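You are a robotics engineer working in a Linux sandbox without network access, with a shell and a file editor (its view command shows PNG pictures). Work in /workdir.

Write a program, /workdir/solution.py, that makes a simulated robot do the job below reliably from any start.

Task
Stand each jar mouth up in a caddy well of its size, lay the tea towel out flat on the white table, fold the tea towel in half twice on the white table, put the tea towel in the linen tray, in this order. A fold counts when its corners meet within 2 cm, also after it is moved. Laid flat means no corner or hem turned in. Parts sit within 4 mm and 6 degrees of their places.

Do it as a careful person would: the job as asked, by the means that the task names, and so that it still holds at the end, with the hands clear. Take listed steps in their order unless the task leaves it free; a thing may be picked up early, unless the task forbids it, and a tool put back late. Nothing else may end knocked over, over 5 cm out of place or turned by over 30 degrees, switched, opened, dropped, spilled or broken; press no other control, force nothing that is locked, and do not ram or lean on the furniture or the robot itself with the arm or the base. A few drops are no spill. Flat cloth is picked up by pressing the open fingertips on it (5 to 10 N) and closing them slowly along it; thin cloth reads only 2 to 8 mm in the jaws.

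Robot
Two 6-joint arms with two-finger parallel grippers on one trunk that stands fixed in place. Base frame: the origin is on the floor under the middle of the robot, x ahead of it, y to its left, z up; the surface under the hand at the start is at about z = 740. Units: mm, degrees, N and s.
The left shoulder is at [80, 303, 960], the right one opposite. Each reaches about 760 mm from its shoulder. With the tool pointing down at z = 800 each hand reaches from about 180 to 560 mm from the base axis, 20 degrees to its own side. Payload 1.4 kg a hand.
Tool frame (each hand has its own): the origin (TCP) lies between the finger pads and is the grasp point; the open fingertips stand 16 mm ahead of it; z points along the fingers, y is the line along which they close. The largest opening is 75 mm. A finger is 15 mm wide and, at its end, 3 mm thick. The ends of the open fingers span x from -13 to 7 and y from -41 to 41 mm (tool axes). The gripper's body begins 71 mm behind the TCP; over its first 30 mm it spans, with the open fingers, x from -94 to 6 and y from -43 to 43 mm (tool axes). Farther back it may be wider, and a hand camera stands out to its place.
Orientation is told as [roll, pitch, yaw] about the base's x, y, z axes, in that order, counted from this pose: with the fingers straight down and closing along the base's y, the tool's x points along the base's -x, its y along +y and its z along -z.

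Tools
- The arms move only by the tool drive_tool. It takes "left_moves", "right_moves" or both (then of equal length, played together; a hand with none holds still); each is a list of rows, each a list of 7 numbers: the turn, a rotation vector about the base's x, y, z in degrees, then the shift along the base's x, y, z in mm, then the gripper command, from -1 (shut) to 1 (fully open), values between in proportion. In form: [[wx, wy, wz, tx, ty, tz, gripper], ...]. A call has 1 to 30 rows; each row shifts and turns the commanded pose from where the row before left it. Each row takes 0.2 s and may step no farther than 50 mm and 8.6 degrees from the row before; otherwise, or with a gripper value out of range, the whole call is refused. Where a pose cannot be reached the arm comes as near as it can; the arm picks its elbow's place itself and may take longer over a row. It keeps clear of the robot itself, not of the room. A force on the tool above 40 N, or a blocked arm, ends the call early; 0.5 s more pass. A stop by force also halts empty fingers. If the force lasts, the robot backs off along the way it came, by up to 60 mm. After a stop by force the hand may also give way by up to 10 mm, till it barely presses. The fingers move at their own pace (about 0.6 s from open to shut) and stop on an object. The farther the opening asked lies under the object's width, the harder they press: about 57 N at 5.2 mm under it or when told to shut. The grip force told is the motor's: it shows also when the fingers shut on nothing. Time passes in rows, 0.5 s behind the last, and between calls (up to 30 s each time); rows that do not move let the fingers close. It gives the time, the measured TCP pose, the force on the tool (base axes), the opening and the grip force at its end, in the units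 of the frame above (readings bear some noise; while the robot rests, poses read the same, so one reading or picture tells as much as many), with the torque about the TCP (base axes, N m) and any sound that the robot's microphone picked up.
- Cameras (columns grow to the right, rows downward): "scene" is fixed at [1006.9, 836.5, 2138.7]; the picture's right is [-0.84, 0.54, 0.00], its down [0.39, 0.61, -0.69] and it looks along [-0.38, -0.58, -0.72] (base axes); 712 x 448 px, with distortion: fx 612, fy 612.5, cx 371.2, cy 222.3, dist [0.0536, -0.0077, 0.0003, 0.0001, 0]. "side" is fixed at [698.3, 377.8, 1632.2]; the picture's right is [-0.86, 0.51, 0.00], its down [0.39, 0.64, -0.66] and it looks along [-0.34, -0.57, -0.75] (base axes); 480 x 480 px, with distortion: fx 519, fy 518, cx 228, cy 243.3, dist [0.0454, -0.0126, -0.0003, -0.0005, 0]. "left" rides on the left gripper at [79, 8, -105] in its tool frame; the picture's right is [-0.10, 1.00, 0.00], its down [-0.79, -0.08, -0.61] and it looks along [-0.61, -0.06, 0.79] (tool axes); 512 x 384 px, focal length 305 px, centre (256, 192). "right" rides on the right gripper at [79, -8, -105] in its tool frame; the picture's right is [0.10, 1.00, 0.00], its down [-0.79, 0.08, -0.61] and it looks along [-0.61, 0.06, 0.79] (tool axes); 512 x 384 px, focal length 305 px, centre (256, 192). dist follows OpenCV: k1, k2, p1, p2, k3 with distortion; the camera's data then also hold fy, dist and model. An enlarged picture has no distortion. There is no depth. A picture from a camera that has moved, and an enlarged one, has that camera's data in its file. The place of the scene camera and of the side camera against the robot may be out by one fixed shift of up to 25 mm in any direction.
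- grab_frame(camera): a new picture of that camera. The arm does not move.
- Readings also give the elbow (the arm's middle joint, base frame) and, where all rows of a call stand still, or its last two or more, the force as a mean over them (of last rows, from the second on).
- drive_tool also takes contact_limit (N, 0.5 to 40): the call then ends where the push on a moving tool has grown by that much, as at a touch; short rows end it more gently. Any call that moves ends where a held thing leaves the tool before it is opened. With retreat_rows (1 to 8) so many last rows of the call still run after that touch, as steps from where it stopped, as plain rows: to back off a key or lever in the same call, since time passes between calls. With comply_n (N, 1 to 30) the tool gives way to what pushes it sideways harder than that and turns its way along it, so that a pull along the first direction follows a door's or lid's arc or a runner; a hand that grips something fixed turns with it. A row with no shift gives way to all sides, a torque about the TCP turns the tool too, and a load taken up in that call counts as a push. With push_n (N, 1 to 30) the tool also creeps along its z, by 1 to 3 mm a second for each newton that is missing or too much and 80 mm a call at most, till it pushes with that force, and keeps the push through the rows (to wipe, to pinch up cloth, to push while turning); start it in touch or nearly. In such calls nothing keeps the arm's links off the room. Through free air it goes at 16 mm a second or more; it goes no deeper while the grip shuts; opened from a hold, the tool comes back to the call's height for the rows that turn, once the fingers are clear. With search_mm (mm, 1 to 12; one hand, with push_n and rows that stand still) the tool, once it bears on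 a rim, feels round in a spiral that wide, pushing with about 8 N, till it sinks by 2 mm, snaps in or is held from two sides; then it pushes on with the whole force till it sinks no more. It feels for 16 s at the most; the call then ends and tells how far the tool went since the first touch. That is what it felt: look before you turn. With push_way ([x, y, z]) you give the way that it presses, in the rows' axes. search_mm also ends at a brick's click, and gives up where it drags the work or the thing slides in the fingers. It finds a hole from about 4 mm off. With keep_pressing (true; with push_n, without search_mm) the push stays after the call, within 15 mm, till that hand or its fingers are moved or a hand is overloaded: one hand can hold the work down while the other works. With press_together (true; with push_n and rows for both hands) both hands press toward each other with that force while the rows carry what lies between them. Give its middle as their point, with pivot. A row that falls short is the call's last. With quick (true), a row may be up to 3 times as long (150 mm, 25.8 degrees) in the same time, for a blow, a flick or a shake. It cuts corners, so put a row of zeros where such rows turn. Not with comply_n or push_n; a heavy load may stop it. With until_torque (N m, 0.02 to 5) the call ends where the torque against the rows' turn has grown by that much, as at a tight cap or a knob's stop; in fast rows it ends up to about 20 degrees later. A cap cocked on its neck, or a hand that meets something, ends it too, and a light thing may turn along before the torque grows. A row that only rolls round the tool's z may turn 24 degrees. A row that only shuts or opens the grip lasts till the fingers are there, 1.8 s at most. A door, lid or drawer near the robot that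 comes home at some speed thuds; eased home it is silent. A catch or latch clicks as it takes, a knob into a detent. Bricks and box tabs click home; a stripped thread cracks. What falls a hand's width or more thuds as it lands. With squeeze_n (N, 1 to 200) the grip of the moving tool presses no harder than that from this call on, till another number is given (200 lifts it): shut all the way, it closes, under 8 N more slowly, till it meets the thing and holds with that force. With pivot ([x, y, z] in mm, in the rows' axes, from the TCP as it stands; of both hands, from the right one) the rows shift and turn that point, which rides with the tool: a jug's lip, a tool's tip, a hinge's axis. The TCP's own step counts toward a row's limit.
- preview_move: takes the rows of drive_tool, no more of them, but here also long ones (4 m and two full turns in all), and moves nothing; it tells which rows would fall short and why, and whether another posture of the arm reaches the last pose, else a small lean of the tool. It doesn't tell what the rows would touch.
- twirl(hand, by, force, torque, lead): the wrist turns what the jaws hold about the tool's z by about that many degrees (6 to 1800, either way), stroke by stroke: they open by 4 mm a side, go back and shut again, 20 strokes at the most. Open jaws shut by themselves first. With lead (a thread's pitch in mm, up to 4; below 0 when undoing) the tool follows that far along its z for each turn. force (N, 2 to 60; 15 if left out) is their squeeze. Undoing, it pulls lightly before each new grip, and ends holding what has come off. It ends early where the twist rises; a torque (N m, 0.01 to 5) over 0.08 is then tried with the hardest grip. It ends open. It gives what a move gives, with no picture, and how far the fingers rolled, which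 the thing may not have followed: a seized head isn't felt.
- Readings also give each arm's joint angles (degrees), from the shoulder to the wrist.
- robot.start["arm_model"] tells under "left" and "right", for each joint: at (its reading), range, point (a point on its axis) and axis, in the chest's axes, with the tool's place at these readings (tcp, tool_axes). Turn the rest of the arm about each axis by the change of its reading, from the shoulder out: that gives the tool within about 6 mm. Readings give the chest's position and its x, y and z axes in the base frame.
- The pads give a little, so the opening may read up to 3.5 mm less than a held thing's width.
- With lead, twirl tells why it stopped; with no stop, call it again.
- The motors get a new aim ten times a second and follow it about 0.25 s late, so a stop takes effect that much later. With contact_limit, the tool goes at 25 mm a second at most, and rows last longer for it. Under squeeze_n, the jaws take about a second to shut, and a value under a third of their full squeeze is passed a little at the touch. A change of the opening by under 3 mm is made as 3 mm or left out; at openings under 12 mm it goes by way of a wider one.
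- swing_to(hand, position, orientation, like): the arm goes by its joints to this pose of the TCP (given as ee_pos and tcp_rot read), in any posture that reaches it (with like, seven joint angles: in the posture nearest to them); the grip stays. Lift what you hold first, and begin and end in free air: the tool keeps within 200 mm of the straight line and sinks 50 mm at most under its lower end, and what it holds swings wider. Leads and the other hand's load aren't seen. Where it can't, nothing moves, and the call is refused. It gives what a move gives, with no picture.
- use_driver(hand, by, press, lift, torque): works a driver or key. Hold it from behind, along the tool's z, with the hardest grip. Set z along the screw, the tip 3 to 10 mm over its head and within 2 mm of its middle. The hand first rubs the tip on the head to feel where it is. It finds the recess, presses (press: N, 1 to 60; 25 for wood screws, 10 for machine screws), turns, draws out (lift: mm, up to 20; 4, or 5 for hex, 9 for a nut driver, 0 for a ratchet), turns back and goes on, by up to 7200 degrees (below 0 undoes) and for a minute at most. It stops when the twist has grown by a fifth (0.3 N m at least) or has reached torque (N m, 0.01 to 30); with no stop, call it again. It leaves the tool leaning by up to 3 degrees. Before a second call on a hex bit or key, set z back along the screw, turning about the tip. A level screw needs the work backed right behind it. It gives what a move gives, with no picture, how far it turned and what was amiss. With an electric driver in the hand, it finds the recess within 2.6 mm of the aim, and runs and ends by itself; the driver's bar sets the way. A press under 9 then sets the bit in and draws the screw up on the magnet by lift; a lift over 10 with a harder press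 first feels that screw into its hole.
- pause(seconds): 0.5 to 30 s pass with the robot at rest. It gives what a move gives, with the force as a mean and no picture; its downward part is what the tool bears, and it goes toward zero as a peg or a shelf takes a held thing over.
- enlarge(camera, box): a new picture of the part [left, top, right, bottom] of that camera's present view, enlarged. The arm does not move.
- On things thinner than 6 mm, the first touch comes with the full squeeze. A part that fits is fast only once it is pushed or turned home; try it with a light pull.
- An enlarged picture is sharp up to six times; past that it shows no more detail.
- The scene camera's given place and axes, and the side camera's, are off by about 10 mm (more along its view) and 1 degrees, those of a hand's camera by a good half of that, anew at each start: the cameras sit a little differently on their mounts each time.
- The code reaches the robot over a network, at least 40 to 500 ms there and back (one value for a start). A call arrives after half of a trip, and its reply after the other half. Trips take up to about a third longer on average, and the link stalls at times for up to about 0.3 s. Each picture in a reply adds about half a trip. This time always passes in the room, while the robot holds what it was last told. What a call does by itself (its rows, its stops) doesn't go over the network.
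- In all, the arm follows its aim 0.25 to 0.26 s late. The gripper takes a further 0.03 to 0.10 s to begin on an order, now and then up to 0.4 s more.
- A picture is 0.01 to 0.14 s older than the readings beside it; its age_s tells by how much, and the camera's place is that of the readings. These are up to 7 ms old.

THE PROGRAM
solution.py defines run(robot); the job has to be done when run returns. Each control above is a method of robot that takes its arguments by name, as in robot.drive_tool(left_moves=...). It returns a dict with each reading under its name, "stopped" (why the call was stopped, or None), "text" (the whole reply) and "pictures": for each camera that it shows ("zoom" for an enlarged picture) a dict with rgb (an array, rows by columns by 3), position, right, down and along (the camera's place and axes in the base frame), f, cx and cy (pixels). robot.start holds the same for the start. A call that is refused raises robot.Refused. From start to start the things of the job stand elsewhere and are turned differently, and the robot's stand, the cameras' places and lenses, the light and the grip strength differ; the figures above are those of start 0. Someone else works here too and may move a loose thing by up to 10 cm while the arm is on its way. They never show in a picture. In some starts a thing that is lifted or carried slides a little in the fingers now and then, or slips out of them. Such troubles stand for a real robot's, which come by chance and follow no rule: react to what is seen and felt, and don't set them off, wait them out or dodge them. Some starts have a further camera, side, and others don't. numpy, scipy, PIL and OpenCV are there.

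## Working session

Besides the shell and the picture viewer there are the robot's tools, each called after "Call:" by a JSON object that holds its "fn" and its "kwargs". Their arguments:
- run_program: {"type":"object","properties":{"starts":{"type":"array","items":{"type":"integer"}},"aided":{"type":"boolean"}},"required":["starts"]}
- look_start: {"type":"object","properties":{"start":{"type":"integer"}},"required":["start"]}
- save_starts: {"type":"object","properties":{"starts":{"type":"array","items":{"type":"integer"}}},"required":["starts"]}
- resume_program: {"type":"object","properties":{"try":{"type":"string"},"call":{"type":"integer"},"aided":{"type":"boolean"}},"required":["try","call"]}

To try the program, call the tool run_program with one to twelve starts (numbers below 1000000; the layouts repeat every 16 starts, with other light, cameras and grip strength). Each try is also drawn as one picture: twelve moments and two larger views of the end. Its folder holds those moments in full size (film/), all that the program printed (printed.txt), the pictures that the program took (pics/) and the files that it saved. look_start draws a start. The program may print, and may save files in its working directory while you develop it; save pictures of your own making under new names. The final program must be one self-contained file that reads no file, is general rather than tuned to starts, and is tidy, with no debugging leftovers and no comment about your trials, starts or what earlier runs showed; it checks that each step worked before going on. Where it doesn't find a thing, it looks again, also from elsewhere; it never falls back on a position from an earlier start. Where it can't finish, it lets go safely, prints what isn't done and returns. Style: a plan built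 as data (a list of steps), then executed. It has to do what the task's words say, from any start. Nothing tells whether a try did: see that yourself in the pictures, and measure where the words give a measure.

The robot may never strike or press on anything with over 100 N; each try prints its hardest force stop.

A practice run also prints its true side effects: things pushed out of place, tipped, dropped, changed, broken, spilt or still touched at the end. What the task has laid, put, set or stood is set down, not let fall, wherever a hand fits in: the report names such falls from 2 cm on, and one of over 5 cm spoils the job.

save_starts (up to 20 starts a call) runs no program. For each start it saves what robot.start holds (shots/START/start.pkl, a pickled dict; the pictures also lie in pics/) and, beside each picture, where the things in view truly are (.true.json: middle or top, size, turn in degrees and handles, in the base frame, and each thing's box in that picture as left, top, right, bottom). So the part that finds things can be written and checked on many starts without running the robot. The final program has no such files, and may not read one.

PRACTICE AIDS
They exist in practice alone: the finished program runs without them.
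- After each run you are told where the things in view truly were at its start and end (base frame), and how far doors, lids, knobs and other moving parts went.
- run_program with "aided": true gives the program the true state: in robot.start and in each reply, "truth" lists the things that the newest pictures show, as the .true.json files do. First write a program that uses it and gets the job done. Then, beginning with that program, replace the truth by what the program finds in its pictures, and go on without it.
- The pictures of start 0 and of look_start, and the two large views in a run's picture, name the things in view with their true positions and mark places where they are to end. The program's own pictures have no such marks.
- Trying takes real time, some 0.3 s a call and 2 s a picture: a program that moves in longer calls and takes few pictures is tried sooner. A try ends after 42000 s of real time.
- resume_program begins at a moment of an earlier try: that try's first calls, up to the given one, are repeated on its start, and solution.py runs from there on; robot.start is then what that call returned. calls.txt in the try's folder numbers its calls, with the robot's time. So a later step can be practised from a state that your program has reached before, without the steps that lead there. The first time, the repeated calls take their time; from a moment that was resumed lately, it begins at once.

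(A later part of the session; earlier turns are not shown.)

```bash
cd /workdir; cat src/74* src/80*; cat dev/x_r.py
```

```text
# -------------------------------------------------------------- spreading, folding and putting away

GRIP_INWARD, SLIDE_LAG = 13.0, 7 * DEG
CREASE_ROLL, DRAG_COSTS, SPAN_COSTS = 14.0, {70: 0, 30: 10}, {433: 0, 330: 14}
TRUE_CORNER, ALIGNED, NOTCHED = 7.5, 9.5, 20.0
HOOK_ABOVE = np.array([25, 21, 18, 16, 15, 15, 14, 10, 7, 5, 5])
HOOK_AHEAD = np.array([13, 13, 10, 8, 8, 8, 8, 10, 14, 18, 18])
HOOK_TILT = np.array([0, 2, 16, 26, 26, 26, 26, 26, 20, 14, 12]) * DEG
HOOK_ROLL = np.array([0, 0, 18, 45, 65, 65, 65, 67, 73, 82, 85]) * DEG


def reach_cost(room, arm, points):
    """Roughly how awkward it is for a hand to work at some points."""
    radius = norm((points - arm.base)[..., :2])
    free = [room.free_space(at_height(points, z)) - needed for z, needed in ((TABLE_Z + 50, 25), (TRUNK_BOTTOM + 25, 35))]
    return 3 * np.exp(-np.min([*free, (625 - radius) / 3, (radius - 190) / 2], axis=0).clip(min=-200) / 15)


def working_cost(room, arms, points):
    """Roughly how awkward it is for one or two hands to work at their points at the same time."""
    cost = sum(reach_cost(room, arm, spots) for arm, spots in zip(arms, points))
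    if len(arms) == 2:
        forearms = ([(spots + share * (arm.base - spots))[..., :2] for share in (0, 0.22, 0.45)]
                    for arm, spots in zip(arms, points))
        cost += 3 * np.exp((140 - np.min([norm(a - b) for a, b in itertools.product(*forearms)], axis=0)) / 35)
        line, middle = points[0] - points[1], (points[0] + points[1]) / 2
        best_line = np.pi / 2 - 0.7 * bearing(middle)
        cost += (wrap(bearing(line) - best_line, np.pi) * 600 / (norm(line) + 1)) ** 2
    return cost


def hook_cost(arm, point, inward):
    """How awkward it is for a hand to lie on its side at a point, with its fingers pointing `inward`."""
    spoke = (point - arm.base)[..., :2]
    beyond = np.minimum(abs(norm(spoke) - 455) - 160, 200)
    return (wrap(arm.side * (bearing(spoke) - bearing(inward)) - 66 * DEG) / (12 * DEG)) ** 2 + 4 * np.exp(beyond / 25)


def far_cost(arm, point, line, reach):
    """How awkward it is to pinch along a line beyond `reach`, where the hand has to lean, which it can only across that line."""
    spoke = at_height(point - arm.base, 0.0)
    return 3 * np.exp(np.minimum(norm(spoke) - reach - 100 * norm(np.cross(unit(spoke), unit(line))), 200) / 25)


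def crowding_cost(gaps):
    """How awkward it is for the towel to lie with such gaps between its outline and all else."""
    return 3 * np.exp((12.0 - gaps.min(axis=-1).astype(float)) / 15)


def best_places(room, outline, facing, cost_of, count=5):
    """Poses (cost, middle, axes) for a shape on the table: clear of all else, and little turned.

    The outline is given in the shape's own axes, which now have the heading `facing`. `cost_of`
    is handed a function that places such points in all poses, and gives the further cost of each.
    """
    middles, axes = table_points(room.table, 20), turn_about(2, np.arange(0, 360, 10) * DEG)
    middles = middles[room.open_table(middles) > 70]

    def placed(points):
        return middles[:, None, None] + at_height(points, 0.0) @ np.swapaxes(axes, 1, 2)

    grid = Grid(room.table.middle, 800, 5)
    gaps = sample(np.float32(room.open_table(at_height(grid.points, TABLE_Z))), grid.to_cells(placed(outline)), -300)
    costs = crowding_cost(gaps) + 1.5 * wrap(bearing(axes[..., 0]) - facing) ** 2 + cost_of(placed)
    costs[room.caddy.outside(placed(outline)).min(axis=-1) < -8] = np.inf
    for _ in range(count):
        if not np.isfinite(costs).any():
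            return
        spot, turn = np.unravel_index(costs.argmin(), costs.shape)
        yield costs[spot, turn], middles[spot], axes[turn]
        costs[np.outer(norm(middles - middles[spot]) < 50, axes[:, :, 0] @ axes[turn, :, 0] > 0.9)] = np.inf


def laying_track(start, end, way, hang, kind):
    """Lifts cloth that hangs this far clear of the table, halts there, then trails it down taut along `way`."""
    heights = [hang + 20, hang - 6, *kind.drop + (hang - kind.drop) * np.array([0.78, 0.45, 0.04, 0])]
    descent = end - np.outer([1, 0.94, 0.6, 0.32, 0.1, 0], (hang + kind.drag) * way) + np.outer(heights, UP)
    rise = np.array([[0, 0], [0.02, 0.12], [0.22, 0.45], [0.58, 0.8], [1, 1]])
    return np.vstack([start + (descent[0] - start) * rise[:, [0, 0, 1]], descent])


def round_shoulder(arm, track):
    """The track with its rise bent round an arm's shoulder, and the angle by which the arm swivels."""
    ends, track = at_height(track[[0, TOP]] - arm.base, 0.0), track.copy()
    swivels, radii = (np.interp([0.28, 0.62], (0, 1), values) for values in (bearing(ends), norm(ends)))
    track[2:TOP] = at_height(arm.base + heading(swivels) * np.maximum(radii, 390)[:, None], track[2:TOP, 2] + 30)
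    return track, np.diff(bearing(ends))[0]


def laying_pulls(arms, kind, grips, outwards, along, track, way, span=None):
    """The pulls that take a held line along a track and turn it across `way`, and a cost for crossed arms and wide turns."""
    track, swivel = round_shoulder(arms[0], track) if len(arms) == 1 else (track, 0.0)
    places, turn = (grips - grips.mean(axis=0)) @ along, swivel + wrap(bearing(left_of(way)) - bearing(along) - swivel)
    parted = places * span / np.ptp(places) if span else places
    turns, is_past_top = np.interp(np.arange(len(track)), [1, TOP], [0, turn]), np.arange(len(track)) > TOP
    line = heading(bearing(along) + turns)
    pulls = [Pull(arm, kind, track + line * np.where(is_past_top, late, early)[:, None], bearing(outward) + turns,
                  (12 if span else 28) * way + 6 * np.sign(late) * line[-1] + 11 * UP)
             for arm, outward, early, late in zip(arms, outwards, places, parted)]
    twisting = np.exp((abs(turn) - 100 * DEG) / (5 * DEG)) * (len(arms) == 2)
    return pulls, np.exp(5 * (line @ unit(arms[0].base - arms[-1].base)).max()) + twisting


def lays(station, grips, outwards, along, size, kind, span=None, hook=None):
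    """Ways to pinch the towel at some points, lift it and lay it on the table with the held line leading.

    The cloth comes to lie left of that line, which runs `along`, and is expected to have this size,
    along the line and across it. With a `span`, two hands pull it taut and part by that much at most.
    `hook` is the number of the hand that lies on its side, if one does.
    """
    room, front, options = station.room, size[1] / 2, []
    hang = np.hypot(size[1], size[0] / 2 * (len(grips) == 1)) - (18 if kind is MIDDLE_PINCH else GRIP_INWARD)
    outline = rectangle_outline((front + kind.drag / 2, size[0] / 2), 0, 40, None, 0).points - [0.2 * kind.drag, 0, 0]

    def cost_of(arms, placed):
        sides = np.linspace(-0.5, 0.5, len(arms)) * (span or np.ptp(grips @ along))
        stops = [placed([(x, y) for x in (front, -front, front - hang - kind.drag)]) for y in sides]
        cost, ends = working_cost(room, arms, stops).sum(axis=-1), placed([(front - 15, 0), (15 - front, 0)])
        if hook is not None:
            cost += hook_cost(arms[hook], stops[hook], stops[1 - hook] - stops[hook]).mean(axis=-1)
        elif kind is not MIDDLE_PINCH and (size[0] > size[1] or len(arms) == 1):
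            cost += working_cost(room, station.arms, [ends, ends[..., ::-1, :]]).min(axis=-1)
        return cost

    for arms in itertools.permutations(station.arms, len(grips)):
        if hook is not None and arms[hook].side * (grips[hook] - grips[1 - hook])[1] < 0:
            continue
        for placing, middle, axes in best_places(room, outline, bearing(along) - np.pi / 2, partial(cost_of, arms)):
            way = axes[:, 0]
            track = laying_track(grips.mean(axis=0), middle + (front - 18) * way, way, hang, kind)
            pulls, crossing = laying_pulls(arms, kind, grips, outwards, along, track, way, span)
            options.append(Option(working_cost(room, arms, grips) + placing + crossing, pulls))
    return options


def corner_grip(towel, corners, end, along, inward, depth):
    """Where and towards which side to pinch the end from which a hem runs `along`, and the true corner there, if any."""
    for corner in corners:
        hems = corner.hems[np.argsort(corner.hems @ -along)]
        if norm(corner.corner - end) < 30 and hems[0] @ along > 0.85:
            return at_height(corner.corner + [depth, GRIP_INWARD] @ hems, TABLE_Z), -hems[0], replace(corner, half=48)
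    x, y = np.array([along, inward]) @ (towel.points - end).T
    across = y[(abs(x - depth) < 8) & (y > -25)].min(initial=25) + GRIP_INWARD
    return end + across * inward + along * (x[(abs(y - across) < 6) & (x > -25)].min(initial=25) + depth), -along, None


def hem_spreads(station, towel, corners, hem, kind):
    """Ways to hang the towel from the ends of a straight stretch of its outline, and to lay it down.

    Unless it shows which side of the towel that is, there is room for either.
    """
    along = unit(hem.end - hem.start)
    grips, outwards, marks = zip(*(corner_grip(towel, corners, end, way * along, left_of(along), kind.depth)
                                   for end, way in ((hem.start, 1), (hem.end, -1))))
    is_long = norm(hem.end - hem.start) > TOWEL_WIDTH + 15
    is_short = not is_long and ((towel.outline - hem.start) @ left_of(along)).max() > TOWEL_WIDTH + 35
    size = np.where([is_short, is_long], TOWEL_WIDTH, TOWEL_LENGTH)
    options = lays(station, np.array(grips), outwards, unit(grips[1] - grips[0]), size, kind, size[0] - 2 * kind.depth + 30)
    for option in options:
        for pull, mark in zip(option.pulls, marks):
            pull.mark = mark
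    return options


def tip_spreads(station, towel, tips):
    """Ways to stretch the towel between two of its tips or, by one tip, to bring it within reach of both hands."""
    kind, outwards = replace(TOP_LAYER_PINCH, strictness=0.5), np.array([towel.outward(tip, 70) for tip in tips])
    grips = tips - kind.depth * outwards
    if len(tips) == 1:
        return lays(station, grips, outwards, left_of(outwards[0]), (TOWEL_WIDTH / 2, TOWEL_LENGTH), kind)
    return [Option(option.cost + penalty, option.pulls, Spreading) for order in ([0, 1], [1, 0]) for span, penalty in SPAN_COSTS.items()
            for option in lays(station, grips[order], outwards[order], unit(grips[order[1]] - grips[order[0]]),
                               (span + 5, TOWEL_WIDTH), kind, span)]


def spreads(station, towel, kind, true_corners, shunned, wanted):
    """Lists of ways to open the towel, the most promising first. They take it at the `wanted` points and not at the `shunned` ones."""
    def count(points, ends):
        return sum((norm(points - end) < 75).sum() for end in ends)

    def cost(hem):
        ends = hem.start, hem.end
        return hem.flaw / 8 - 25 * hem.alignment + 8 * min(count(shunned, [end]) for end in ends) - 12 * count(wanted, ends)

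    hems = [hem for hem in towel.hems() if hem.alignment > 0.3 and 160 < norm(hem.end - hem.start) < 1.05 * TOWEL_LENGTH]
    yield [Option(option.cost + cost(hem) + penalty, option.pulls, Spreading) for hem in hems for drag, penalty in DRAG_COSTS.items()
           for option in hem_spreads(station, towel, true_corners, hem, replace(kind, drag=drag))]
    pairs = sorted(itertools.combinations(towel.tips(), 2), key=lambda pair: -norm(pair[0] - pair[1]))
    for tips in [pair for pair in pairs if not all(count(shunned, [tip]) for tip in pair)][:3] + [[tip] for tip in towel.tips()]:
        yield tip_spreads(station, towel, np.array(tips))


def middle_lines(corners):
    """The shorter middle line of an oblong, either way round: its ends, its direction and the size of the half."""
    sides = side_lengths(corners)
    for side in np.argsort(sides)[:2]:
        first, second, third, fourth = np.roll(corners, -side, axis=0)
        ends = np.array([first + fourth, second + third]) / 2
        yield ends, unit(ends[1] - ends[0]), (sides[side], sides[side - 1] / 2)


def halvings(station, oblong):
    """Ways to halve the flat towel: lifted by its middle line and pulled taut, it hangs and lies down folded."""
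    options = []
    for ends, along, size in middle_lines(oblong.corners):
        inwards, across = np.array([along, -along]), left_of(along)
        for option in lays(station, ends + 18 * inwards, [across] * 2, along, size, MIDDLE_PINCH, size[0] - 14):
            for pull, end, inward in zip(option.pulls, ends, inwards):
                pull.mark = Patch(at_height(end - 5 * CHECK * across, CLOTH_Z), np.array([across, inward]), oblong.pale, (5 * CHECK, 26))
            options.append(option)
    return options


def hook_pull(pull, pinch):
    """A pull made over for a hook. The crease forms ahead of it, and the other hand has cloth gathered in its jaws."""
    line = unit(at_height(pull.track - pinch.track, 0.0))
    ahead = left_of(line) * np.sign(left_of(line[-1]) @ pull.sweep)
    track = pull.track + np.outer(HOOK_ABOVE, UP) + HOOK_AHEAD[:, None] * ahead
    track[:2, 2] = TABLE_Z + np.array([27, 35])
    sense = np.sign(left_of(line[-1]) @ ahead[-1])
    return Pull(pull.arm, HOOK, track, np.unwrap(bearing(line)), 45 * line[-1] + 14 * UP, tilt=HOOK_TILT, roll=-sense * HOOK_ROLL)


def hooking_pulls(hook, helper):
    """The pulls that bring a hook to the start of its own, from the corner that its mark counts from."""
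    corner, (along, inward) = at_height(hook.mark.corner, TABLE_Z), hook.mark.hems
    axes, entry = np.array([along, inward, UP]), (corner - hook.track[0]) @ along + 70
    plough = [*[(entry, -80, 30)] * 2, (entry, -72, 3), (entry, 10, 3), (0.6 * entry, 6, 2), (0, 0, 0), (0, 0, 0)]
    peel = [(15, 52, 0), (15, 48, 12), *[(23, 30, 55)] * 3, (21, 30, 45), (15, 38, PEEL.drop)]
    outward = np.full(len(peel), bearing(-inward))
    return [Pull(hook.arm, HOOK, hook.track[0] + plough @ axes, outward, 0 * UP, flips=hook.flips),
            Pull(helper, PEEL, corner + peel @ axes, outward, (-4, -58, -5) @ axes, replace(hook.mark, spot=(26, 26)))]


def doublings(station, oblong):
    """Ways to fold the halved towel again by its middle line, laying it away from the robot with the hook's camera behind."""
    ends, along, size = max(middle_lines(oblong.corners), key=lambda line: -left_of(line[1])[0])
    order, near, options, hooking = np.argsort(ends @ oblong.creases[0]), left_of(along), [], None
    edge, inward = ends[order[0]], unit(ends[order[1]] - ends[order[0]])
    mark = Patch(at_height(edge + 4 * CHECK * near, CLOTH_Z + 3), np.array([-near, inward]), oblong.pale, (4 * CHECK, 26))
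    grips = ends + np.outer(np.array([HOOK.depth, 42])[order] * [1, -1], along) + CREASE_ROLL * near
    for drag, penalty in ((CREASE_PINCH.drag, 0), (70, 8)):
        for option in lays(station, grips, [near] * 2, along, size, replace(CREASE_PINCH, drag=drag), size[0] - 48, order[0]):
            pinch = replace(option.pulls[order[1]], mark=replace(mark, spot=(4 * CHECK, 140)))
            hook = replace(hook_pull(option.pulls[order[0]], pinch), mark=mark, flips=(np.pi * (near @ left_of(inward) < 0),))
< truncated lines 246-257 >
...replace(NUDGE, opening=opening, cant=layers * LAYER / 2 / opening), track=np.array([spot] * 2), sweep=10 * UP,
                   outward=np.full(2, bearing(-top.hems[0])), mark=replace(top, spot=(45, 45), half=42))
    return [Option(reach_cost(station.room, arm, spot), [pull(arm)], Nudge) for arm in station.arms]


def towings(station, oblong):
    """Ways to tow the folded towel over a long side of the tray and into it, by the middle of its second crease."""
    tray, front = station.room.tray, oblong.creases[-1]
    edge = at_height(oblong.middle + oblong.half[0] * front, station.room.floor(oblong.middle))
    way = tray.axes[:, 1] * np.sign(tray.axes[:, 1] @ (tray.middle - oblong.middle + 100 * front))
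    start, end = edge - SCOOP.depth * front, at_height(tray.middle, TRAY_FLOOR) + (oblong.half[0] - 22) * way
    curve = CubicHermiteSpline([0, 1], [start, end], norm(end - start) * np.array([front, way]))
    shares = [0, 0.07, 0.15, 0.3, 0.47, 0.64, 0.79, 0.91, 1]
    track = curve(shares) + np.outer([19, 24, 38, 47, 47, 46, 40, 30, SCOOP.drop], UP)
    headings, tilts = np.unwrap(bearing(curve(shares, 1))), np.array([0, 0, 0, -3, -8, -14, -20, -26, -30]) * DEG
    return [Option(reach_cost(station.room, arm, track).max(), [Pull(arm, SCOOP, track, headings, 8 * way + 14 * UP, tilt=tilts)], Towing)
            for arm in station.arms if np.ptp(headings) < 50 * DEG]


def halving_cost(station, placed):
    """How awkward it is to halve the flat towel."""
    spots = [placed([(x, 0)]) for x in (TOWEL_WIDTH / 2 - 20, 20 - TOWEL_WIDTH / 2)]
    return 2 * np.min([working_cost(station.room, arms, spots).sum(axis=-1) for arms in itertools.permutations(station.arms)], axis=0)


def towing_cost(station, placed):
    """How crooked the way into the tray is for the folded towel."""
    tray, middle, edge = station.room.tray, placed([(0, 0)])[..., 0, :], placed([(TOWEL_WIDTH / 4, 0)])[..., 0, :]
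    onward = bearing(tray.middle - edge)
    return 25 * (wrap(onward - bearing(edge - middle)) ** 2 + wrap(onward - bearing(tray.axes[:, 1]), np.pi) ** 2)


def doubling_cost(offset, station, placed):
    """How awkward it is to fold the halved towel, whose upper layer lies off by `offset` along its own y.

    The fold shifts that layer towards the robot at the far corner, so it had best lie off the other way.
    """
    costs = []
    for hook, helper in itertools.permutations(station.arms):
        spots = [(-70, 0), (55, 0), (55, 100), (-45, 140), (-110, 70), (-200, 80), (-200, -40), (-290, 80), (-290, -40)]
        edge, crease, beside, peel, entry, *hand = np.moveaxis(placed(spots * np.array([1, -hook.side])), -2, 0)
        inward, room_for_hand = crease - edge, station.room.free_space(at_height(hand, TABLE_Z + 75)).min(axis=0)
        costs.append(sum(hook_cost(hook, point, inward) / 2 for point in (edge, entry))
                     + far_cost(helper, crease, beside - crease, 545) + far_cost(helper, peel, inward, 510)
                     + sum(reach_cost(station.room, helper, point) for point in (crease, peel)) + 3 * np.exp((30 - room_for_hand) / 20))
    return np.min(costs, axis=0) + 1.2 * (abs(offset) + np.diff(placed([(0, offset), (0, 0)]), axis=-2)[..., 0, 0])


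def resting_pulls(station, oblong, middles, turns):
    """Pulls that move the towel along with some middles and turns.

    One hand does it for four layers, which turn less than it does. A single layer is kept taut by its diagonal.
    """
    facing, half = bearing(oblong.axes[:, 0]), oblong.half - 25
    if len(oblong.creases) == 2:
        yield from ([Pull(arm, WIDE_TOUCH, middles, facing + np.pi / 2 + 1.15 * turns, 10 * UP)] for arm in station.arms)
        return
    for angle in np.arange(0, 360, 15) * DEG if len(oblong.creases) else bearing(square([-1, 1]) * half).ravel():
        radius, headings = (half / (abs(heading(angle)[:2]) + 1e-6)).min(), facing + angle + turns
        spokes = heading(headings) * (radius + (5 + 4 * len(oblong.creases)) * np.sign(np.arange(len(turns))))[:, None]
        yield [Pull(arm, RESTING_TOUCH, track, (headings + headings.mean() + np.pi) / 2, 10 * UP)
               for arm, track in zip(station.arms, [middles + spokes, middles - spokes])]


def better_places(station, oblong, ways, cost_of, gain):
    """Up to two poses (cost, middle, axes) in which the towel lies better for one of the `ways`, by `gain` at least."""
    def haul_cost(moved):
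        haul = best_haul(station, sorted(ways(station, moved))[:8], enough=2)
        return haul.cost / 2 if haul else np.inf

    def placed(points):
        return oblong.middle + at_height(points, 0.0) @ oblong.axes.T

    outline, places, present = rectangle_outline(oblong.half, 0, 40, None, 0).points, [], haul_cost(oblong)
    limit = cost_of(station, placed) + min(crowding_cost(station.room.open_table(placed(outline))), 10) + present - gain
    for cost, *pose in best_places(station.room, outline, bearing(oblong.axes[:, 0]), partial(cost_of, station), 30):
        if cost + min(present, 10) > limit or len(places) == 2:
            break
        cost += haul_cost(oblong.moved(*pose))
        places += [(cost, *pose)] * int(cost < limit)
    return places


def slides(station, oblong, places, part):
    """Ways to slide and turn the towel to one of some places, or a part of the way there."""
    room, options, shares = station.room, [], np.linspace(0, 1, 6)
    middle, facing, outline = oblong.middle, bearing(oblong.axes[:, 0]), rectangle_outline(oblong.half, 0, 40, None, 0).points
    for placing, goal, goal_axes in places:
        turn = np.clip(part * wrap(bearing(goal_axes[:, 0]) - facing), -95 * DEG, 95 * DEG)
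        turns, middles = shares * (turn + np.clip(turn, -SLIDE_LAG, SLIDE_LAG)), middle + np.outer(part * shares, goal - middle)
        swept = middles[:, None] + outline @ np.swapaxes(turn_about(2, facing + turns), 1, 2)
        placing += 3 * np.exp(-room.open_table(swept).min() / 10)
        for pulls in resting_pulls(station, oblong, middles, turns):
            arms, tracks = [pull.arm for pull in pulls], [pull.track for pull in pulls]
            crossing = np.exp(-5 * unit(tracks[0] - tracks[-1])[:, 1].min())
            options.append(Option(placing + crossing + working_cost(room, arms, tracks).max(), pulls, Slide))
    return sorted(options)[:40]


@dataclass
class Shape:
    """The creases of an oblong, its least and greatest short and long sides, and how ragged it may be."""
    creases: int
    least: tuple
    most: tuple
    raggedness: float

    def fits(self, towel, slack=0):
        return ((towel.sides + slack > self.least) & (towel.sides - slack < self.most)).all() and towel.raggedness - slack < self.raggedness


FLAT = Shape(0, (296, 374), (325, 404), 17)
HALVED = Shape(1, (175, 295), (205, 328), 20)
QUARTERED = Shape(2, (125, 165), (177, 215), 24)


class TowelWork:
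    """The steps with the towel. After each haul it is looked at anew; its `ways` are kept as an Oblong wants them."""

    def __init__(self, station):
        self.station, self.held, self.ways = station, np.zeros((0, 3)), np.zeros((1, 3))
        self.allowed_flaw, self.offset = TRUE_CORNER, 0.0

    @cached_property
    def towel(self):
        return see_towel(self.station, self.station.room.towel)

    @property
    def oblong(self):
        return Oblong(self.towel.corners, self.ways)

    def corners(self):
        """The corners that lie flat on the table, and the places of those that do not; none unless the towel is nearly open."""
        found = single_corners(self.station, self.towel) if FLAT.fits(self.towel, slack=12) else []
        return ([corner for corner, flaw in found if flaw < self.allowed_flaw],
                np.reshape([corner.corner for corner, flaw in found if flaw >= self.allowed_flaw], (-1, 3)))

    def lies_flat(self):
        if not FLAT.fits(self.towel) or len(self.corners()[0]) < 4:
            return False
        self.ways = unit(sum(corner.pale for corner in self.corners()[0]))[None]
        return True

    def is_folded(self, shape, slack=0):
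        return len(self.ways) == shape.creases + 1 and shape.fits(self.towel, slack)

    def haul(self, choices):
        """Carries out the best haul from the first list of ways that has a feasible one; returns it if it goes through."""
        station, towel = self.station, self.towel
        haul = next(filter(None, (best_haul(station, options) for options in choices)), None)
        del self.towel
        if not haul:
            raise Trouble("the tea towel is out of reach")
        repeats = min((norm(self.held - pull.track[0]) < 75).sum() for pull in haul.pulls.values())
        self.held, station.room.towel = np.zeros((0, 3)), table_points(station.room.table)[:, :2]
        try:
            haul.run(towel)
        except Trouble:
            station.let_go()
            return None
        tracks = [pull.track[min(TOP + 2, len(pull.track) - 2):] for pull in haul.pulls.values()]
        self.held = at_height([track[-1] for track in tracks] * (repeats + 1), TABLE_Z)
        self.ways = self.ways @ turn_about(2, -haul.turn)
        laid = surroundings(np.linspace(tracks[0], tracks[-1], 6), 70)[:, :2]
        station.room.towel = towel.footprint if isinstance(haul, Nudge) else laid
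        return haul

    def haul_in_place(self, ways, cost_of, patience):
        """Carries out one of the `ways`, or else a slide, if the towel lies awkwardly for them."""
        station, oblong = self.station, self.oblong
        self.ways, slide = oblong.ways, partial(slides, station, oblong, better_places(station, oblong, ways, cost_of, 3.0 * 1.8 ** patience))
        return self.haul(choice() for choice in (partial(slide, 1), partial(slide, 0.5), partial(ways, station, oblong)))

    def fold(self, ways, cost_of, patience):
        haul = self.haul_in_place(ways, cost_of, patience)
        if haul and not isinstance(haul, Slide):
            self.ways = np.vstack([self.ways, haul.lay])
        return haul

    def align(self, shape):
        """Nudges the top layer of the folded towel till it covers those under it, as long as that helps."""
        station, totals = self.station, []
        while self.is_folded(shape, slack=18):
            corners = [see_corner(station, patch) for patch in self.oblong.loose_corners(station.room.floor(self.oblong.middle))]
            ledges = [ledge for corner in corners for ledge in corner.ledges()]
            widest = max(ledges, key=lambda ledge: ledge.width)
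            totals.append(sum(ledge.width for ledge in ledges))
            options = nudges(station, widest, 2 ** shape.creases)
            if max(corner.notch for corner in corners) > NOTCHED:
                break
            if widest.width > ALIGNED and totals[-1] < min(totals[:-2], default=np.inf) - 3 and best_haul(station, options):
                self.haul([options])
            elif self.is_folded(shape) and widest.width < 18:
                self.offset = np.clip(sum(ledge.width * ledge.top.hems[0] for ledge in ledges) @ self.oblong.axes[:, 1], -12, 12)
                return
            else:
                break
        raise Trouble("the corners of the folded tea towel do not meet")

    def spread(self):
        """A towel that lies in a heap with a straight outline is taken by its top layer every other time."""
        is_peeling = False
        for _ in range(12):
            if self.lies_flat():
                return
            true_corners, flawed = self.corners()
            self.allowed_flaw += 0.5 * FLAT.fits(self.towel)
            is_peeling = not is_peeling and self.towel.area < 0.62 * TOWEL_AREA and self.towel.raggedness < 30
            self.haul(spreads(self.station, self.towel, TOP_LAYER_PINCH if is_peeling else CORNER_PINCH, true_corners, self.held, flawed))
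        if not self.lies_flat():
            raise Trouble("the tea towel does not come to lie flat")

    def halve(self):
        for attempt in range(5):
            if self.lies_flat():
                self.fold(halvings, halving_cost, attempt)
        self.align(HALVED)

    def quarter(self):
        for attempt in range(6):
            if self.is_folded(HALVED, slack=18) and not self.fold(doublings, partial(doubling_cost, self.offset), attempt):
                self.align(HALVED)
        self.align(QUARTERED)

    def stow(self):
        station, room = self.station, self.station.room
        for attempt in range(9):
            locate_tray(station, station.overlook(station.arms, room.tray.middle + square_steps(240, 60)))
            if not self.is_folded(QUARTERED, slack=18):
                raise Trouble("the folds have come apart")
            if room.tray.outside(self.towel.outline).max() < 0:
                self.align(QUARTERED)
                return
            self.haul_in_place(towings, towing_cost, attempt)
        raise Trouble("the tea towel does not lie within the tray")


# ---------------------------------------------------------------------------------------- the plan

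@dataclass
class Step:
    """A part of the job. If it fails and has tries left, the work goes on `back` steps before it."""
    aim: str
    action: Callable
    tries: int = 1
    back: int = 0


def make_plan(station):
    towel = TowelWork(station)
    return [
        Step("find the things on the table", partial(survey, station), tries=3),
        Step("stand the jars in the caddy", partial(stand_jars, station)),
        Step("lay the tea towel out flat", towel.spread, tries=2),
        Step("fold the tea towel in half", towel.halve, tries=4, back=1),
        Step("fold the tea towel in half again", towel.quarter, tries=3, back=2),
        Step("put the tea towel in the linen tray", towel.stow, tries=3, back=3),
        Step("take the hands clear", station.park, tries=2),
    ]


def run(robot):
    station = Station(robot)
    plan, done = make_plan(station), 0
    while done < len(plan):
        step = plan[done]
        try:
            step.action()
            done += 1
        except (Trouble, ValueError, IndexError, cv2.error) as trouble:
            step.tries -= 1
            with suppress(Trouble):
                station.let_go()
                station.park()
            if not step.tries:
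                print(f"Not done: {'; '.join(step.aim for step in plan[done:-1] or plan[-1:])} ({trouble}).")
                return
            done -= step.back
def experiment(robot):
    st=take_over(robot,'/workdir/runs/094_start86/t307.pk'); st.look(st.fixed[0]); watch_work(st)
    trace('better_places',lambda r,*a:[(round(c),m[:2].round(),round(bearing(ax[:,0])/DEG)) for c,m,ax in r] or ...)
    global CREASE_ROLL; CREASE_ROLL=[14,10,14][variant()]
    w=TowelWork(st); w.ways=np.array([[-.71,-.71,0],[0,-1.,0]])
    for attempt in range(1):
        h=w.fold(doublings,partial(doubling_cost,0),attempt+3)
        if isinstance(h,Doubling): break
    w.towel
```

```bash
cd /workdir; sed -n 240,260p src/74*; cat src/70*
```

```text
    mark = Patch(at_height(edge + 4 * CHECK * near, CLOTH_Z + 3), np.array([-near, inward]), oblong.pale, (4 * CHECK, 26))
    grips = ends + np.outer(np.array([HOOK.depth, 42])[order] * [1, -1], along) + CREASE_ROLL * near
    for drag, penalty in ((CREASE_PINCH.drag, 0), (70, 8)):
        for option in lays(station, grips, [near] * 2, along, size, replace(CREASE_PINCH, drag=drag), size[0] - 48, order[0]):
            pinch = replace(option.pulls[order[1]], mark=replace(mark, spot=(4 * CHECK, 140)))
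            hook = replace(hook_pull(option.pulls[order[0]], pinch), mark=mark, flips=(np.pi * (near @ left_of(inward) < 0),))
            hooking = hooking or Hooking(station, *hooking_pulls(hook, pinch.arm))
            if hooking.cost > 1e3:
                return []
            options.append(Option(option.cost + penalty, [hook, pinch, hooking], Doubling))
    return options


def nudges(station, ledge, layers):
    """Ways to draw the uppermost of some layers out over a ledge."""
    top, pin, opening = ledge.top, min(ledge.width - 5, 26), min(NUDGE.parting + 1.3 * ledge.width, NUDGE.opening)
    spot = top.corner + [opening / 2 + 1.5 - pin, ledge.place] @ top.hems - layers * LAYER / 2 * UP
    pull = partial(Pull, kind=replace(NUDGE, opening=opening, cant=layers * LAYER / 2 / opening), track=np.array([spot] * 2), sweep=10 * UP,
                   outward=np.full(2, bearing(-top.hems[0])), mark=replace(top, spot=(45, 45), half=42))
    return [Option(reach_cost(station.room, arm, spot), [pull(arm)], Nudge) for arm in station.arms]

# -------------------------------------------------------------------------------- seeing the towel

TOWEL_LENGTH, TOWEL_WIDTH, CLOTH_Z = 388.0, 310.0, TABLE_Z + 2
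TOWEL_AREA = TOWEL_LENGTH * TOWEL_WIDTH
OUTLINE_STEP = 4.0
CHECK, STRIPE, LAYER = 39.3, 8.6, 2.0


def blue_cells(grid, view, shown, z=CLOTH_Z):
    """Those of the cells shown that are clearly bluer than the white table, with the stripes between them."""
    shade = np.log(grid.map(view, blur(view.rgb, 0.8), z) + 12)
    tint = shade[..., 2] - shade[..., 0]
    tint -= np.clip(np.percentile(np.append(tint[shown], 0), 25), -0.25, 0.08)
    level = np.clip(0.45 * np.median(np.append(tint[shown & (tint > 0.2)], 1)), 0.14, 0.22)
    blue = cv2.morphologyEx(np.uint8(shown & (tint > level)), cv2.MORPH_OPEN, disc(1))
    return cv2.morphologyEx(blue, cv2.MORPH_CLOSE, disc(7))


def shaded_cells(grid, eye, box, top):
    """The cells of the table that a box covers or hides from an eye."""
    corners = at_height(box.corners, top)
    shadow = eye + (corners - eye) * (eye[2] - TABLE_Z) / max(eye[2] - top, 20)
    hull = cv2.convexHull(grid.to_cells(np.vstack([corners, shadow])).astype(np.int32))
    return cv2.fillConvexPoly(np.zeros(grid.points.shape[:2], np.uint8), hull, 1) > 0


def thread_directions(colours):
    """The direction of the towel's check in each cell, as a complex number of four times its angle."""
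    down, right = np.gradient(blur(np.log(colours[..., 0] + 20), 1.0))
    slope = right + 1j * down
    return slope ** 4 / (abs(slope) ** 3 + 1e-9)


def cloth_and_bare(room, grid, view):
    """The cells in which a view shows the towel, and those in which it shows that the towel is not."""
    shown = grid.shown(view, CLOTH_Z) & ~shaded_cells(grid, view.position, room.caddy, SAFE_HEIGHT)
    blue = blue_cells(grid, view, shown & (room.table.outside(grid.points) < -5))
    return blue, cv2.erode(np.uint8(shown), disc(3)) & (1 - blue)


def cloth_points(room, view, middle):
    """Where a close view shows cloth round a point: what is blue, and what lies within the sharp edges near that."""
    grid, z = Grid(middle, 65, 0.5), middle[2]
    shown, colours = grid.shown(view, z) & (room.table.outside(grid.points) < -3), grid.map(view, np.float32(view.rgb), z)
    blue, shade = blue_cells(grid, view, shown, z), np.log(colours + 12)
    if not blue.any():
        raise Trouble("a corner of the tea towel is not in sight")
    plain = (cv2.erode(np.uint8(shown), disc(8)) > 0) & (abs(room.tray.outside(grid.points)) > 9)
    sharpness = np.hypot(*np.gradient(blur(shade, 1) - blur(shade, 3), axis=(0, 1))).max(axis=-1)
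    edges = plain & (sharpness > max(5 * np.percentile(sharpness[shown], 25), 0.004))
    edged = cv2.morphologyEx(edges & cv2.dilate(blue, disc(30)) | blue, cv2.MORPH_CLOSE, disc(10))
    lit = colours[..., 2] > 0.75 * np.median(colours[blue > 0, 2])
    cloth = cv2.morphologyEx(cv2.erode(edged, disc(3)) & lit | blue, cv2.MORPH_OPEN, disc(3))
    labels = cv2.connectedComponents(cv2.dilate(cloth, disc(2)))[1]
    return at_height(grid.points[(labels == np.bincount(labels[blue > 0]).argmax()) & (cloth > 0)], z)


def kept_apart(points, distance):
    """Those of some points that keep a distance from all that are taken before them."""
    taken = []
    for point in points:
        if all(norm(point - other) > distance for other in taken):
            taken.append(point)
    return taken


def side_lengths(corners):
    return norm(np.roll(corners, -1, axis=0) - corners)


def evenly_spaced(ring):
    ring = np.vstack([ring, ring[0]])
    way = np.concatenate([[0], np.cumsum(norm(np.diff(ring, axis=0)))])
    return resample(ring, way, np.arange(0, way[-1] + 1e-6, OUTLINE_STEP))


def with_pale_border(outline, views):
    """The outline of the blue, widened as far as the stripes that cross it go on."""
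    def smooth(values, length):
        return gaussian_filter1d(values, length / OUTLINE_STEP, axis=0, mode="wrap")

    outline, offsets = smooth(outline, 3), np.arange(-5.0, 14)
    normals = left_of(unit(np.roll(outline, 3, axis=0) - np.roll(outline, -3, axis=0)))
    points = at_height(outline[:, None] + offsets[:, None] * normals[:, None], CLOTH_Z)
    echo = np.zeros(points.shape[:2])
    for view in views:
        red = sample(np.where(view.unhidden(), np.log(view.rgb[..., 0] + np.float32(20)), np.nan), view.project(points))
        stripes = red - smooth(red, 10)
        echo += np.where(np.isfinite(stripes).all(axis=1, keepdims=True), stripes * stripes[:, :1], 0)
    echo = smooth(echo, 14)
    border = np.minimum.accumulate(echo > 0.3 * echo[:, :1], axis=1).sum(axis=1) + offsets[0] - 1
    return evenly_spaced(outline + median_filter(np.maximum(border, 0), 21, mode="wrap")[:, None] * normals)


@dataclass
class Hem:
    """A straight stretch of the outline; `flaw` tells by how much it is unlike a whole side of the towel."""
    start: np.ndarray
    end: np.ndarray
    alignment: float
    flaw: float


@dataclass
class Patch:
    """The uppermost cloth within `half` of a spot, which counts from a corner along its two hems.

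    The check ends in a pale stripe at those hems that face the way `pale`, and in blue at the others.
    """
    corner: np.ndarray
    hems: np.ndarray
    pale: np.ndarray
    spot: tuple = (26, 26)
    half: int = 48

    def own(self, points):
        return (points - self.corner) @ np.linalg.pinv(self.hems)

    def shifted(self, own):
        return replace(self, corner=self.corner + own @ self.hems)

    def check(self, own):
        """How blue the cloth is at places that count from the corner."""
        is_stripe = -own * np.sign(self.hems @ self.pale) % CHECK < STRIPE
        return blur(np.where(is_stripe, 0.3, 1).prod(axis=-1) * (own > 0).all(axis=-1), 1.2)

    def tint(self, view):
        """How blue a view shows the patch, and where it shows it."""
        pixels = view.project(self.corner + (square(np.arange(-self.half, self.half + 1)) + self.spot) @ self.hems)
        shade = np.log(sample(blur(view.rgb, 0.6), pixels, 0) + 12)
        return shade[..., 2] - shade[..., 0], sample(view.unhidden(), pixels, 0) > 0.9

    def locate(self, view, reach=15):
        """How well a view shows the check near there (1 at best), and by how much it lies off."""
        check = self.check(square(np.arange(-self.half - reach, self.half + reach + 1)) + self.spot)
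        tint, shown = self.tint(view)
        if (shown * check[reach:-reach, reach:-reach]).sum() < 500:
            return 0.0, np.zeros(3)
        match = np.nan_to_num(cv2.matchTemplate(check, tint, cv2.TM_CCOEFF_NORMED, mask=np.float32(shown)), posinf=0)
        return match.max(), (reach - np.array(np.unravel_index(match.argmax(), match.shape))[::-1]) @ self.hems

    def fitted(self, view, reach):
        """The patch turned, sheared and shifted onto the check that a view shows, and how well it then matches."""
        tint, shown = self.tint(view)
        down, right = np.gradient(blur(tint, 1.2))
        slopes = ((right + 1j * down) ** 2)[cv2.erode(np.uint8(shown), disc(4)) > 0]
        turns = np.array([np.angle(family[abs(np.angle(family)) < 55 * DEG].sum()) / 2 for family in (-slopes, slopes)])
        hems = heading(turns + [0, np.pi / 2])[:, :2] @ self.hems
        turned = replace(self, corner=self.corner + self.spot @ (self.hems - hems), hems=hems)
        match, shift = turned.locate(view, reach)
        return replace(turned, corner=turned.corner + shift), match


@dataclass
class Ledge:
    """Cloth that sticks out by `width` from under the second hem of the top layer, at `place` along that hem."""
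    top: Patch
    width: float
    place: float


class Corner:
    """A corner of the towel's outline, seen from close by."""

    def __init__(self, room, view, patch):
        self.view, self.points = view, cloth_points(room, view, patch.corner + 15 * patch.hems.sum(axis=0))
        own = patch.own(self.points)
        tips = own[(own @ heading(np.arange(25, 66, 10) * DEG)[:, :2].T).argmin(axis=0)]
        self.patch = replace(patch.shifted(tips.min(axis=0)), spot=(28, 28), half=26)
        self.notch = norm(self.patch.own(self.points)).min()

    def single_layer(self):
        """The corner of the cloth that lies here, and by how much the outline is unlike that of one lying flat."""
        fits = [replace(self.patch, pale=signs @ self.patch.hems).fitted(self.view, 8) for signs in square([-1, 1]).reshape(4, 2)]
        flaws = []
        for patch, match in fits:
            own = patch.own(self.points)
            flaws.append(max(norm(own).min(), -2 - own[own.max(axis=1) < 45].min(initial=0), 50 * (0.75 - match)))
        return fits[np.argmin(flaws)][0], min(flaws)

    def top_layer(self):
        """The corner of the uppermost layer."""
        inner, _ = replace(self.patch.shifted(np.array([14, 14])), spot=(44, 44)).fitted(self.view, 20)
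        starts = [replace(inner.shifted(step), spot=self.patch.spot) for step in CHECK * square([-1, 0, 1]).reshape(9, 2)]
        fits = [start.fitted(self.view, 6) for start in starts if abs(self.patch.own(start.corner) - 20).max() < 28]
        return max(fits, key=lambda fit: fit[1] - 0.006 * self.patch.own(fit[0].corner).sum())[0]

    def ledges(self):
        """The widest ledge near the corner beside each hem of the uppermost layer."""
        top, places = self.top_layer(), np.arange(0, 52, 4)
        for patch in (top, replace(top, hems=top.hems[::-1])):
            inward, along = patch.own(self.points).T
            widths = minimum_filter1d([-inward[abs(along - place) < 2].min(initial=0) for place in places], 5)[3:-2]
            best = (widths - 0.15 * places[3:-2]).argmax()
            yield Ledge(patch, widths[best], places[3 + best])


class Oblong:
    """The flat or folded towel, with its `ways`: that to the corner of its two pale hems and that to each crease.

    Its own x runs along its shorter sides, towards the last crease. The ways need only be roughly right.
    """

    def __init__(self, corners, ways):
        sides = np.roll(corners, -1, axis=0) - corners
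        front = max((sides - np.roll(sides, 2, axis=0)) / 2, key=lambda side: unit(side) @ ways[-1] - norm(side) / 60)
        self.corners, self.middle, self.axes = corners, corners.mean(axis=0), turn_about(2, bearing(front))
        self.half = abs((corners - self.middle) @ self.axes).mean(axis=0)[:2]
        self.ways = ways @ turn_about(2, (len(ways) > 1) * (bearing(ways[-1]) - bearing(front)))
        self.pale, self.creases = self.ways[0], self.ways[1:]

    def moved(self, middle, axes):
        turn = self.axes @ axes.T
        return Oblong(middle + (self.corners - self.middle) @ turn, self.ways @ turn)

    def loose_corners(self, floor):
        """Patches at the corners at which no crease ends."""
        return [Patch(at_height(corner, floor + LAYER * 2 ** len(self.creases)),
                      (self.axes * np.sign((self.middle - corner) @ self.axes)).T[:2], self.pale)
                for corner in self.corners if (self.creases @ (corner - self.middle) < 0).all()]


class Towel:
    """The towel's outline on the table, anticlockwise: where some view shows it and none shows bare table."""

    def __init__(self, room, views):
        self.room, self.views, self.grid = room, views, Grid(room.table.middle, 560, 2)
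        grid = self.grid
        cloth, bare = np.max([cloth_and_bare(room, grid, view) for view in views], axis=0)
        blue = cv2.morphologyEx(cv2.morphologyEx(cloth & (1 - bare), cv2.MORPH_OPEN, disc(1)), cv2.MORPH_CLOSE, disc(7))
        contours, _ = cv2.findContours(blue, cv2.RETR_EXTERNAL, cv2.CHAIN_APPROX_NONE)
        contour = max(contours, key=cv2.contourArea, default=np.zeros((1, 1, 2), np.int32))[::-1, 0]
        self.share_seen = cv2.dilate(bare, disc(5))[contour[:, 1], contour[:, 0]].mean()
        self.outline = with_pale_border(evenly_spaced(at_height(grid.to_room(contour), TABLE_Z)), views)
        self.area = cv2.contourArea(np.float32(self.outline[:, :2]))
        self.mask = cv2.fillPoly(0 * blue, [np.rint(grid.to_cells(self.outline)).astype(np.int32)], 1)
        self.points = at_height(grid.points[self.mask > 0], TABLE_Z)
        self.middle, self.footprint = self.points.mean(axis=0), grid.points[::7, ::7][self.mask[::7, ::7] > 0]

    def has_moved(self, view):
        """Whether a fixed camera shows bare table where it last showed cloth, or the other way round."""
        earlier = [old for old in self.views if old.camera is view.camera]
        if not earlier:
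            return False
        (cloth, bare), (was_cloth, was_bare) = (cloth_and_bare(self.room, self.grid, each) for each in (view, earlier[-1]))
        changed = cloth & cv2.erode(was_bare, disc(3)) | bare & cv2.erode(was_cloth, disc(3))
        return (cv2.morphologyEx(changed, cv2.MORPH_OPEN, disc(1)) & cv2.dilate(self.mask, disc(40))).sum() > 300

    @property
    def sides(self):
        """The lengths of the sides, in two pairs of a short and a long one."""
        return np.sort(side_lengths(self.corners).reshape(2, 2))

    @property
    def raggedness(self):
        """How far the outline strays from the four-sided figure that fits it."""
        sides = np.linspace(self.corners, np.roll(self.corners, -1, axis=0), 80).reshape(-1, 1, 3)
        distances = norm(sides - self.outline)
        return max(distances.min(axis=0).max(), distances.min(axis=1).max())

    def outward(self, point, reach):
        """The way out of the cloth that lies within reach of a point of the outline."""
        return unit(point - self.points[norm(self.points - point) < reach].mean(axis=0))

    def tips(self):
        """The points of the outline that stand out most, the farthest first."""
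        return kept_apart(self.outline[np.argsort(-norm(self.outline - self.middle))], 110)

    def hems(self):
        """The straight stretches of the outline, with how well each runs along the check."""
        count, spans = len(self.outline), np.arange(int(1.4 * TOWEL_LENGTH / OUTLINE_STEP))
        ahead = self.outline[(np.arange(count)[:, None] + spans) % count] - self.outline[:, None]
        bulge = np.tril(abs(left_of(unit(ahead)) @ np.swapaxes(ahead, 1, 2))).max(axis=2)
        merit = (norm(ahead) - 3 * bulge) * (bulge < 3 + 0.04 * norm(ahead))
        threads, hems = self.grid.merge(self.views, CLOTH_Z, thread_directions)[self.mask > 0], []
        while merit.max() > 110:
            first, span = np.unravel_index(merit.argmax(), merit.shape)
            start, along, length = self.outline[first], unit(ahead[first, span]), norm(ahead[first, span])
            offset = (np.arange(count)[:, None] - first) % count
            merit[(offset < span - 3) | (offset + spans > count + 3)] = 0
            x, y = (self.points - start) @ along, (self.points - start) @ left_of(along)
            band = threads[(x > 0) & (x < length) & (y > bulge[first, span] + 5) & (y < 70)]
            alignment = (band.sum() * np.exp(-4j * bearing(along))).real / (abs(band).sum() + 1e-9)
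            overhang = np.ptp(np.append(x[y < 60], [0, length])) - length
            shortfall = min(abs(length + 8 - side) for side in (TOWEL_WIDTH, TOWEL_LENGTH))
            hems.append(Hem(start, start + length * along, alignment, overhang + shortfall))
        return hems

    @cached_property
    def corners(self):
        """The corners, anticlockwise, of the four-sided figure that fits the outline."""
        corners = at_height(cv2.boxPoints(cv2.minAreaRect(np.float32(self.outline[:, :2]))), TABLE_Z)
        for _ in range(3):
            normals = left_of(unit(np.roll(corners, -1, axis=0) - corners))
            nearest = abs(self.outline @ normals.T - (corners * normals).sum(axis=1)).argmin(axis=1)
            if np.bincount(nearest, minlength=4).min() < 5:
                break
            lines = np.array([cv2.fitLine(np.float32(self.outline[nearest == side, :2]), cv2.DIST_HUBER, 0, 0.01, 0.01)
                              for side in range(4)])[..., 0]
            lines = np.cross(at_height(lines[:, 2:], 1.0), at_height(lines, 0.0))
            crossings = np.cross(np.roll(lines, 1, axis=0), lines)
            if abs(crossings[:, 2]).min() < 0.7:
                break
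            corners = at_height(crossings / crossings[:, 2:], TABLE_Z)
        return corners


def see_towel(station, near=None):
    """Looks for the towel around some points, and all over the table if it is not wholly there."""
    room, views = station.room, []
    for attempt in range(4):
        points = table_points(room.table, 45)
        if near is not None:
            points = points[norm(points[:, None, :2] - near[:, :2]).min(axis=1) < 70]
        views += station.overlook(station.arms, points)
        if attempt == 1:
            station.park(showing=points)
        if attempt < 2:
            views += station.watch(surroundings(points, 40))
        towel = Towel(room, views)
        near = towel.footprint if towel.area > 0.1 * TOWEL_AREA else None
        if near is not None and towel.share_seen > 0.98 - 0.15 * attempt:
            room.towel = near
            return towel
    raise Trouble("the tea towel is not in sight")


def see_corner(station, patch):
    """Looks at a corner of the towel with the nearer hand's camera."""
    middle = patch.corner + 25 * patch.hems.sum(axis=0)
    for arm in sorted(station.arms, key=lambda arm: norm(middle - arm.base)):
        station.park(station.rig.other(arm))
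        for view in station.overlook([arm], surroundings(middle, 45), enlarged=True):
            if patch.tint(view)[1].mean() > 0.9:
                return Corner(station.room, view, patch)
    raise Trouble("a corner of the tea towel is not in sight")


@lru_cache(maxsize=1)
def single_corners(station, towel):
    """The four corners of the open towel, each with its flaw; those that are plainly turned in are not looked at."""
    found, corners = [], at_height(towel.corners, CLOTH_Z)
    for index in np.argsort(corners[:, 1]):
        hems = unit(corners[[index - 3, index - 1]] - corners[index])
        patch = Patch(corners[index], hems, hems.sum(axis=0))
        found.append((patch, np.inf))
        if norm(towel.outline - patch.corner).min() < 22:
            with suppress(Trouble):
                found[-1] = see_corner(station, patch).single_layer()
    return found
```

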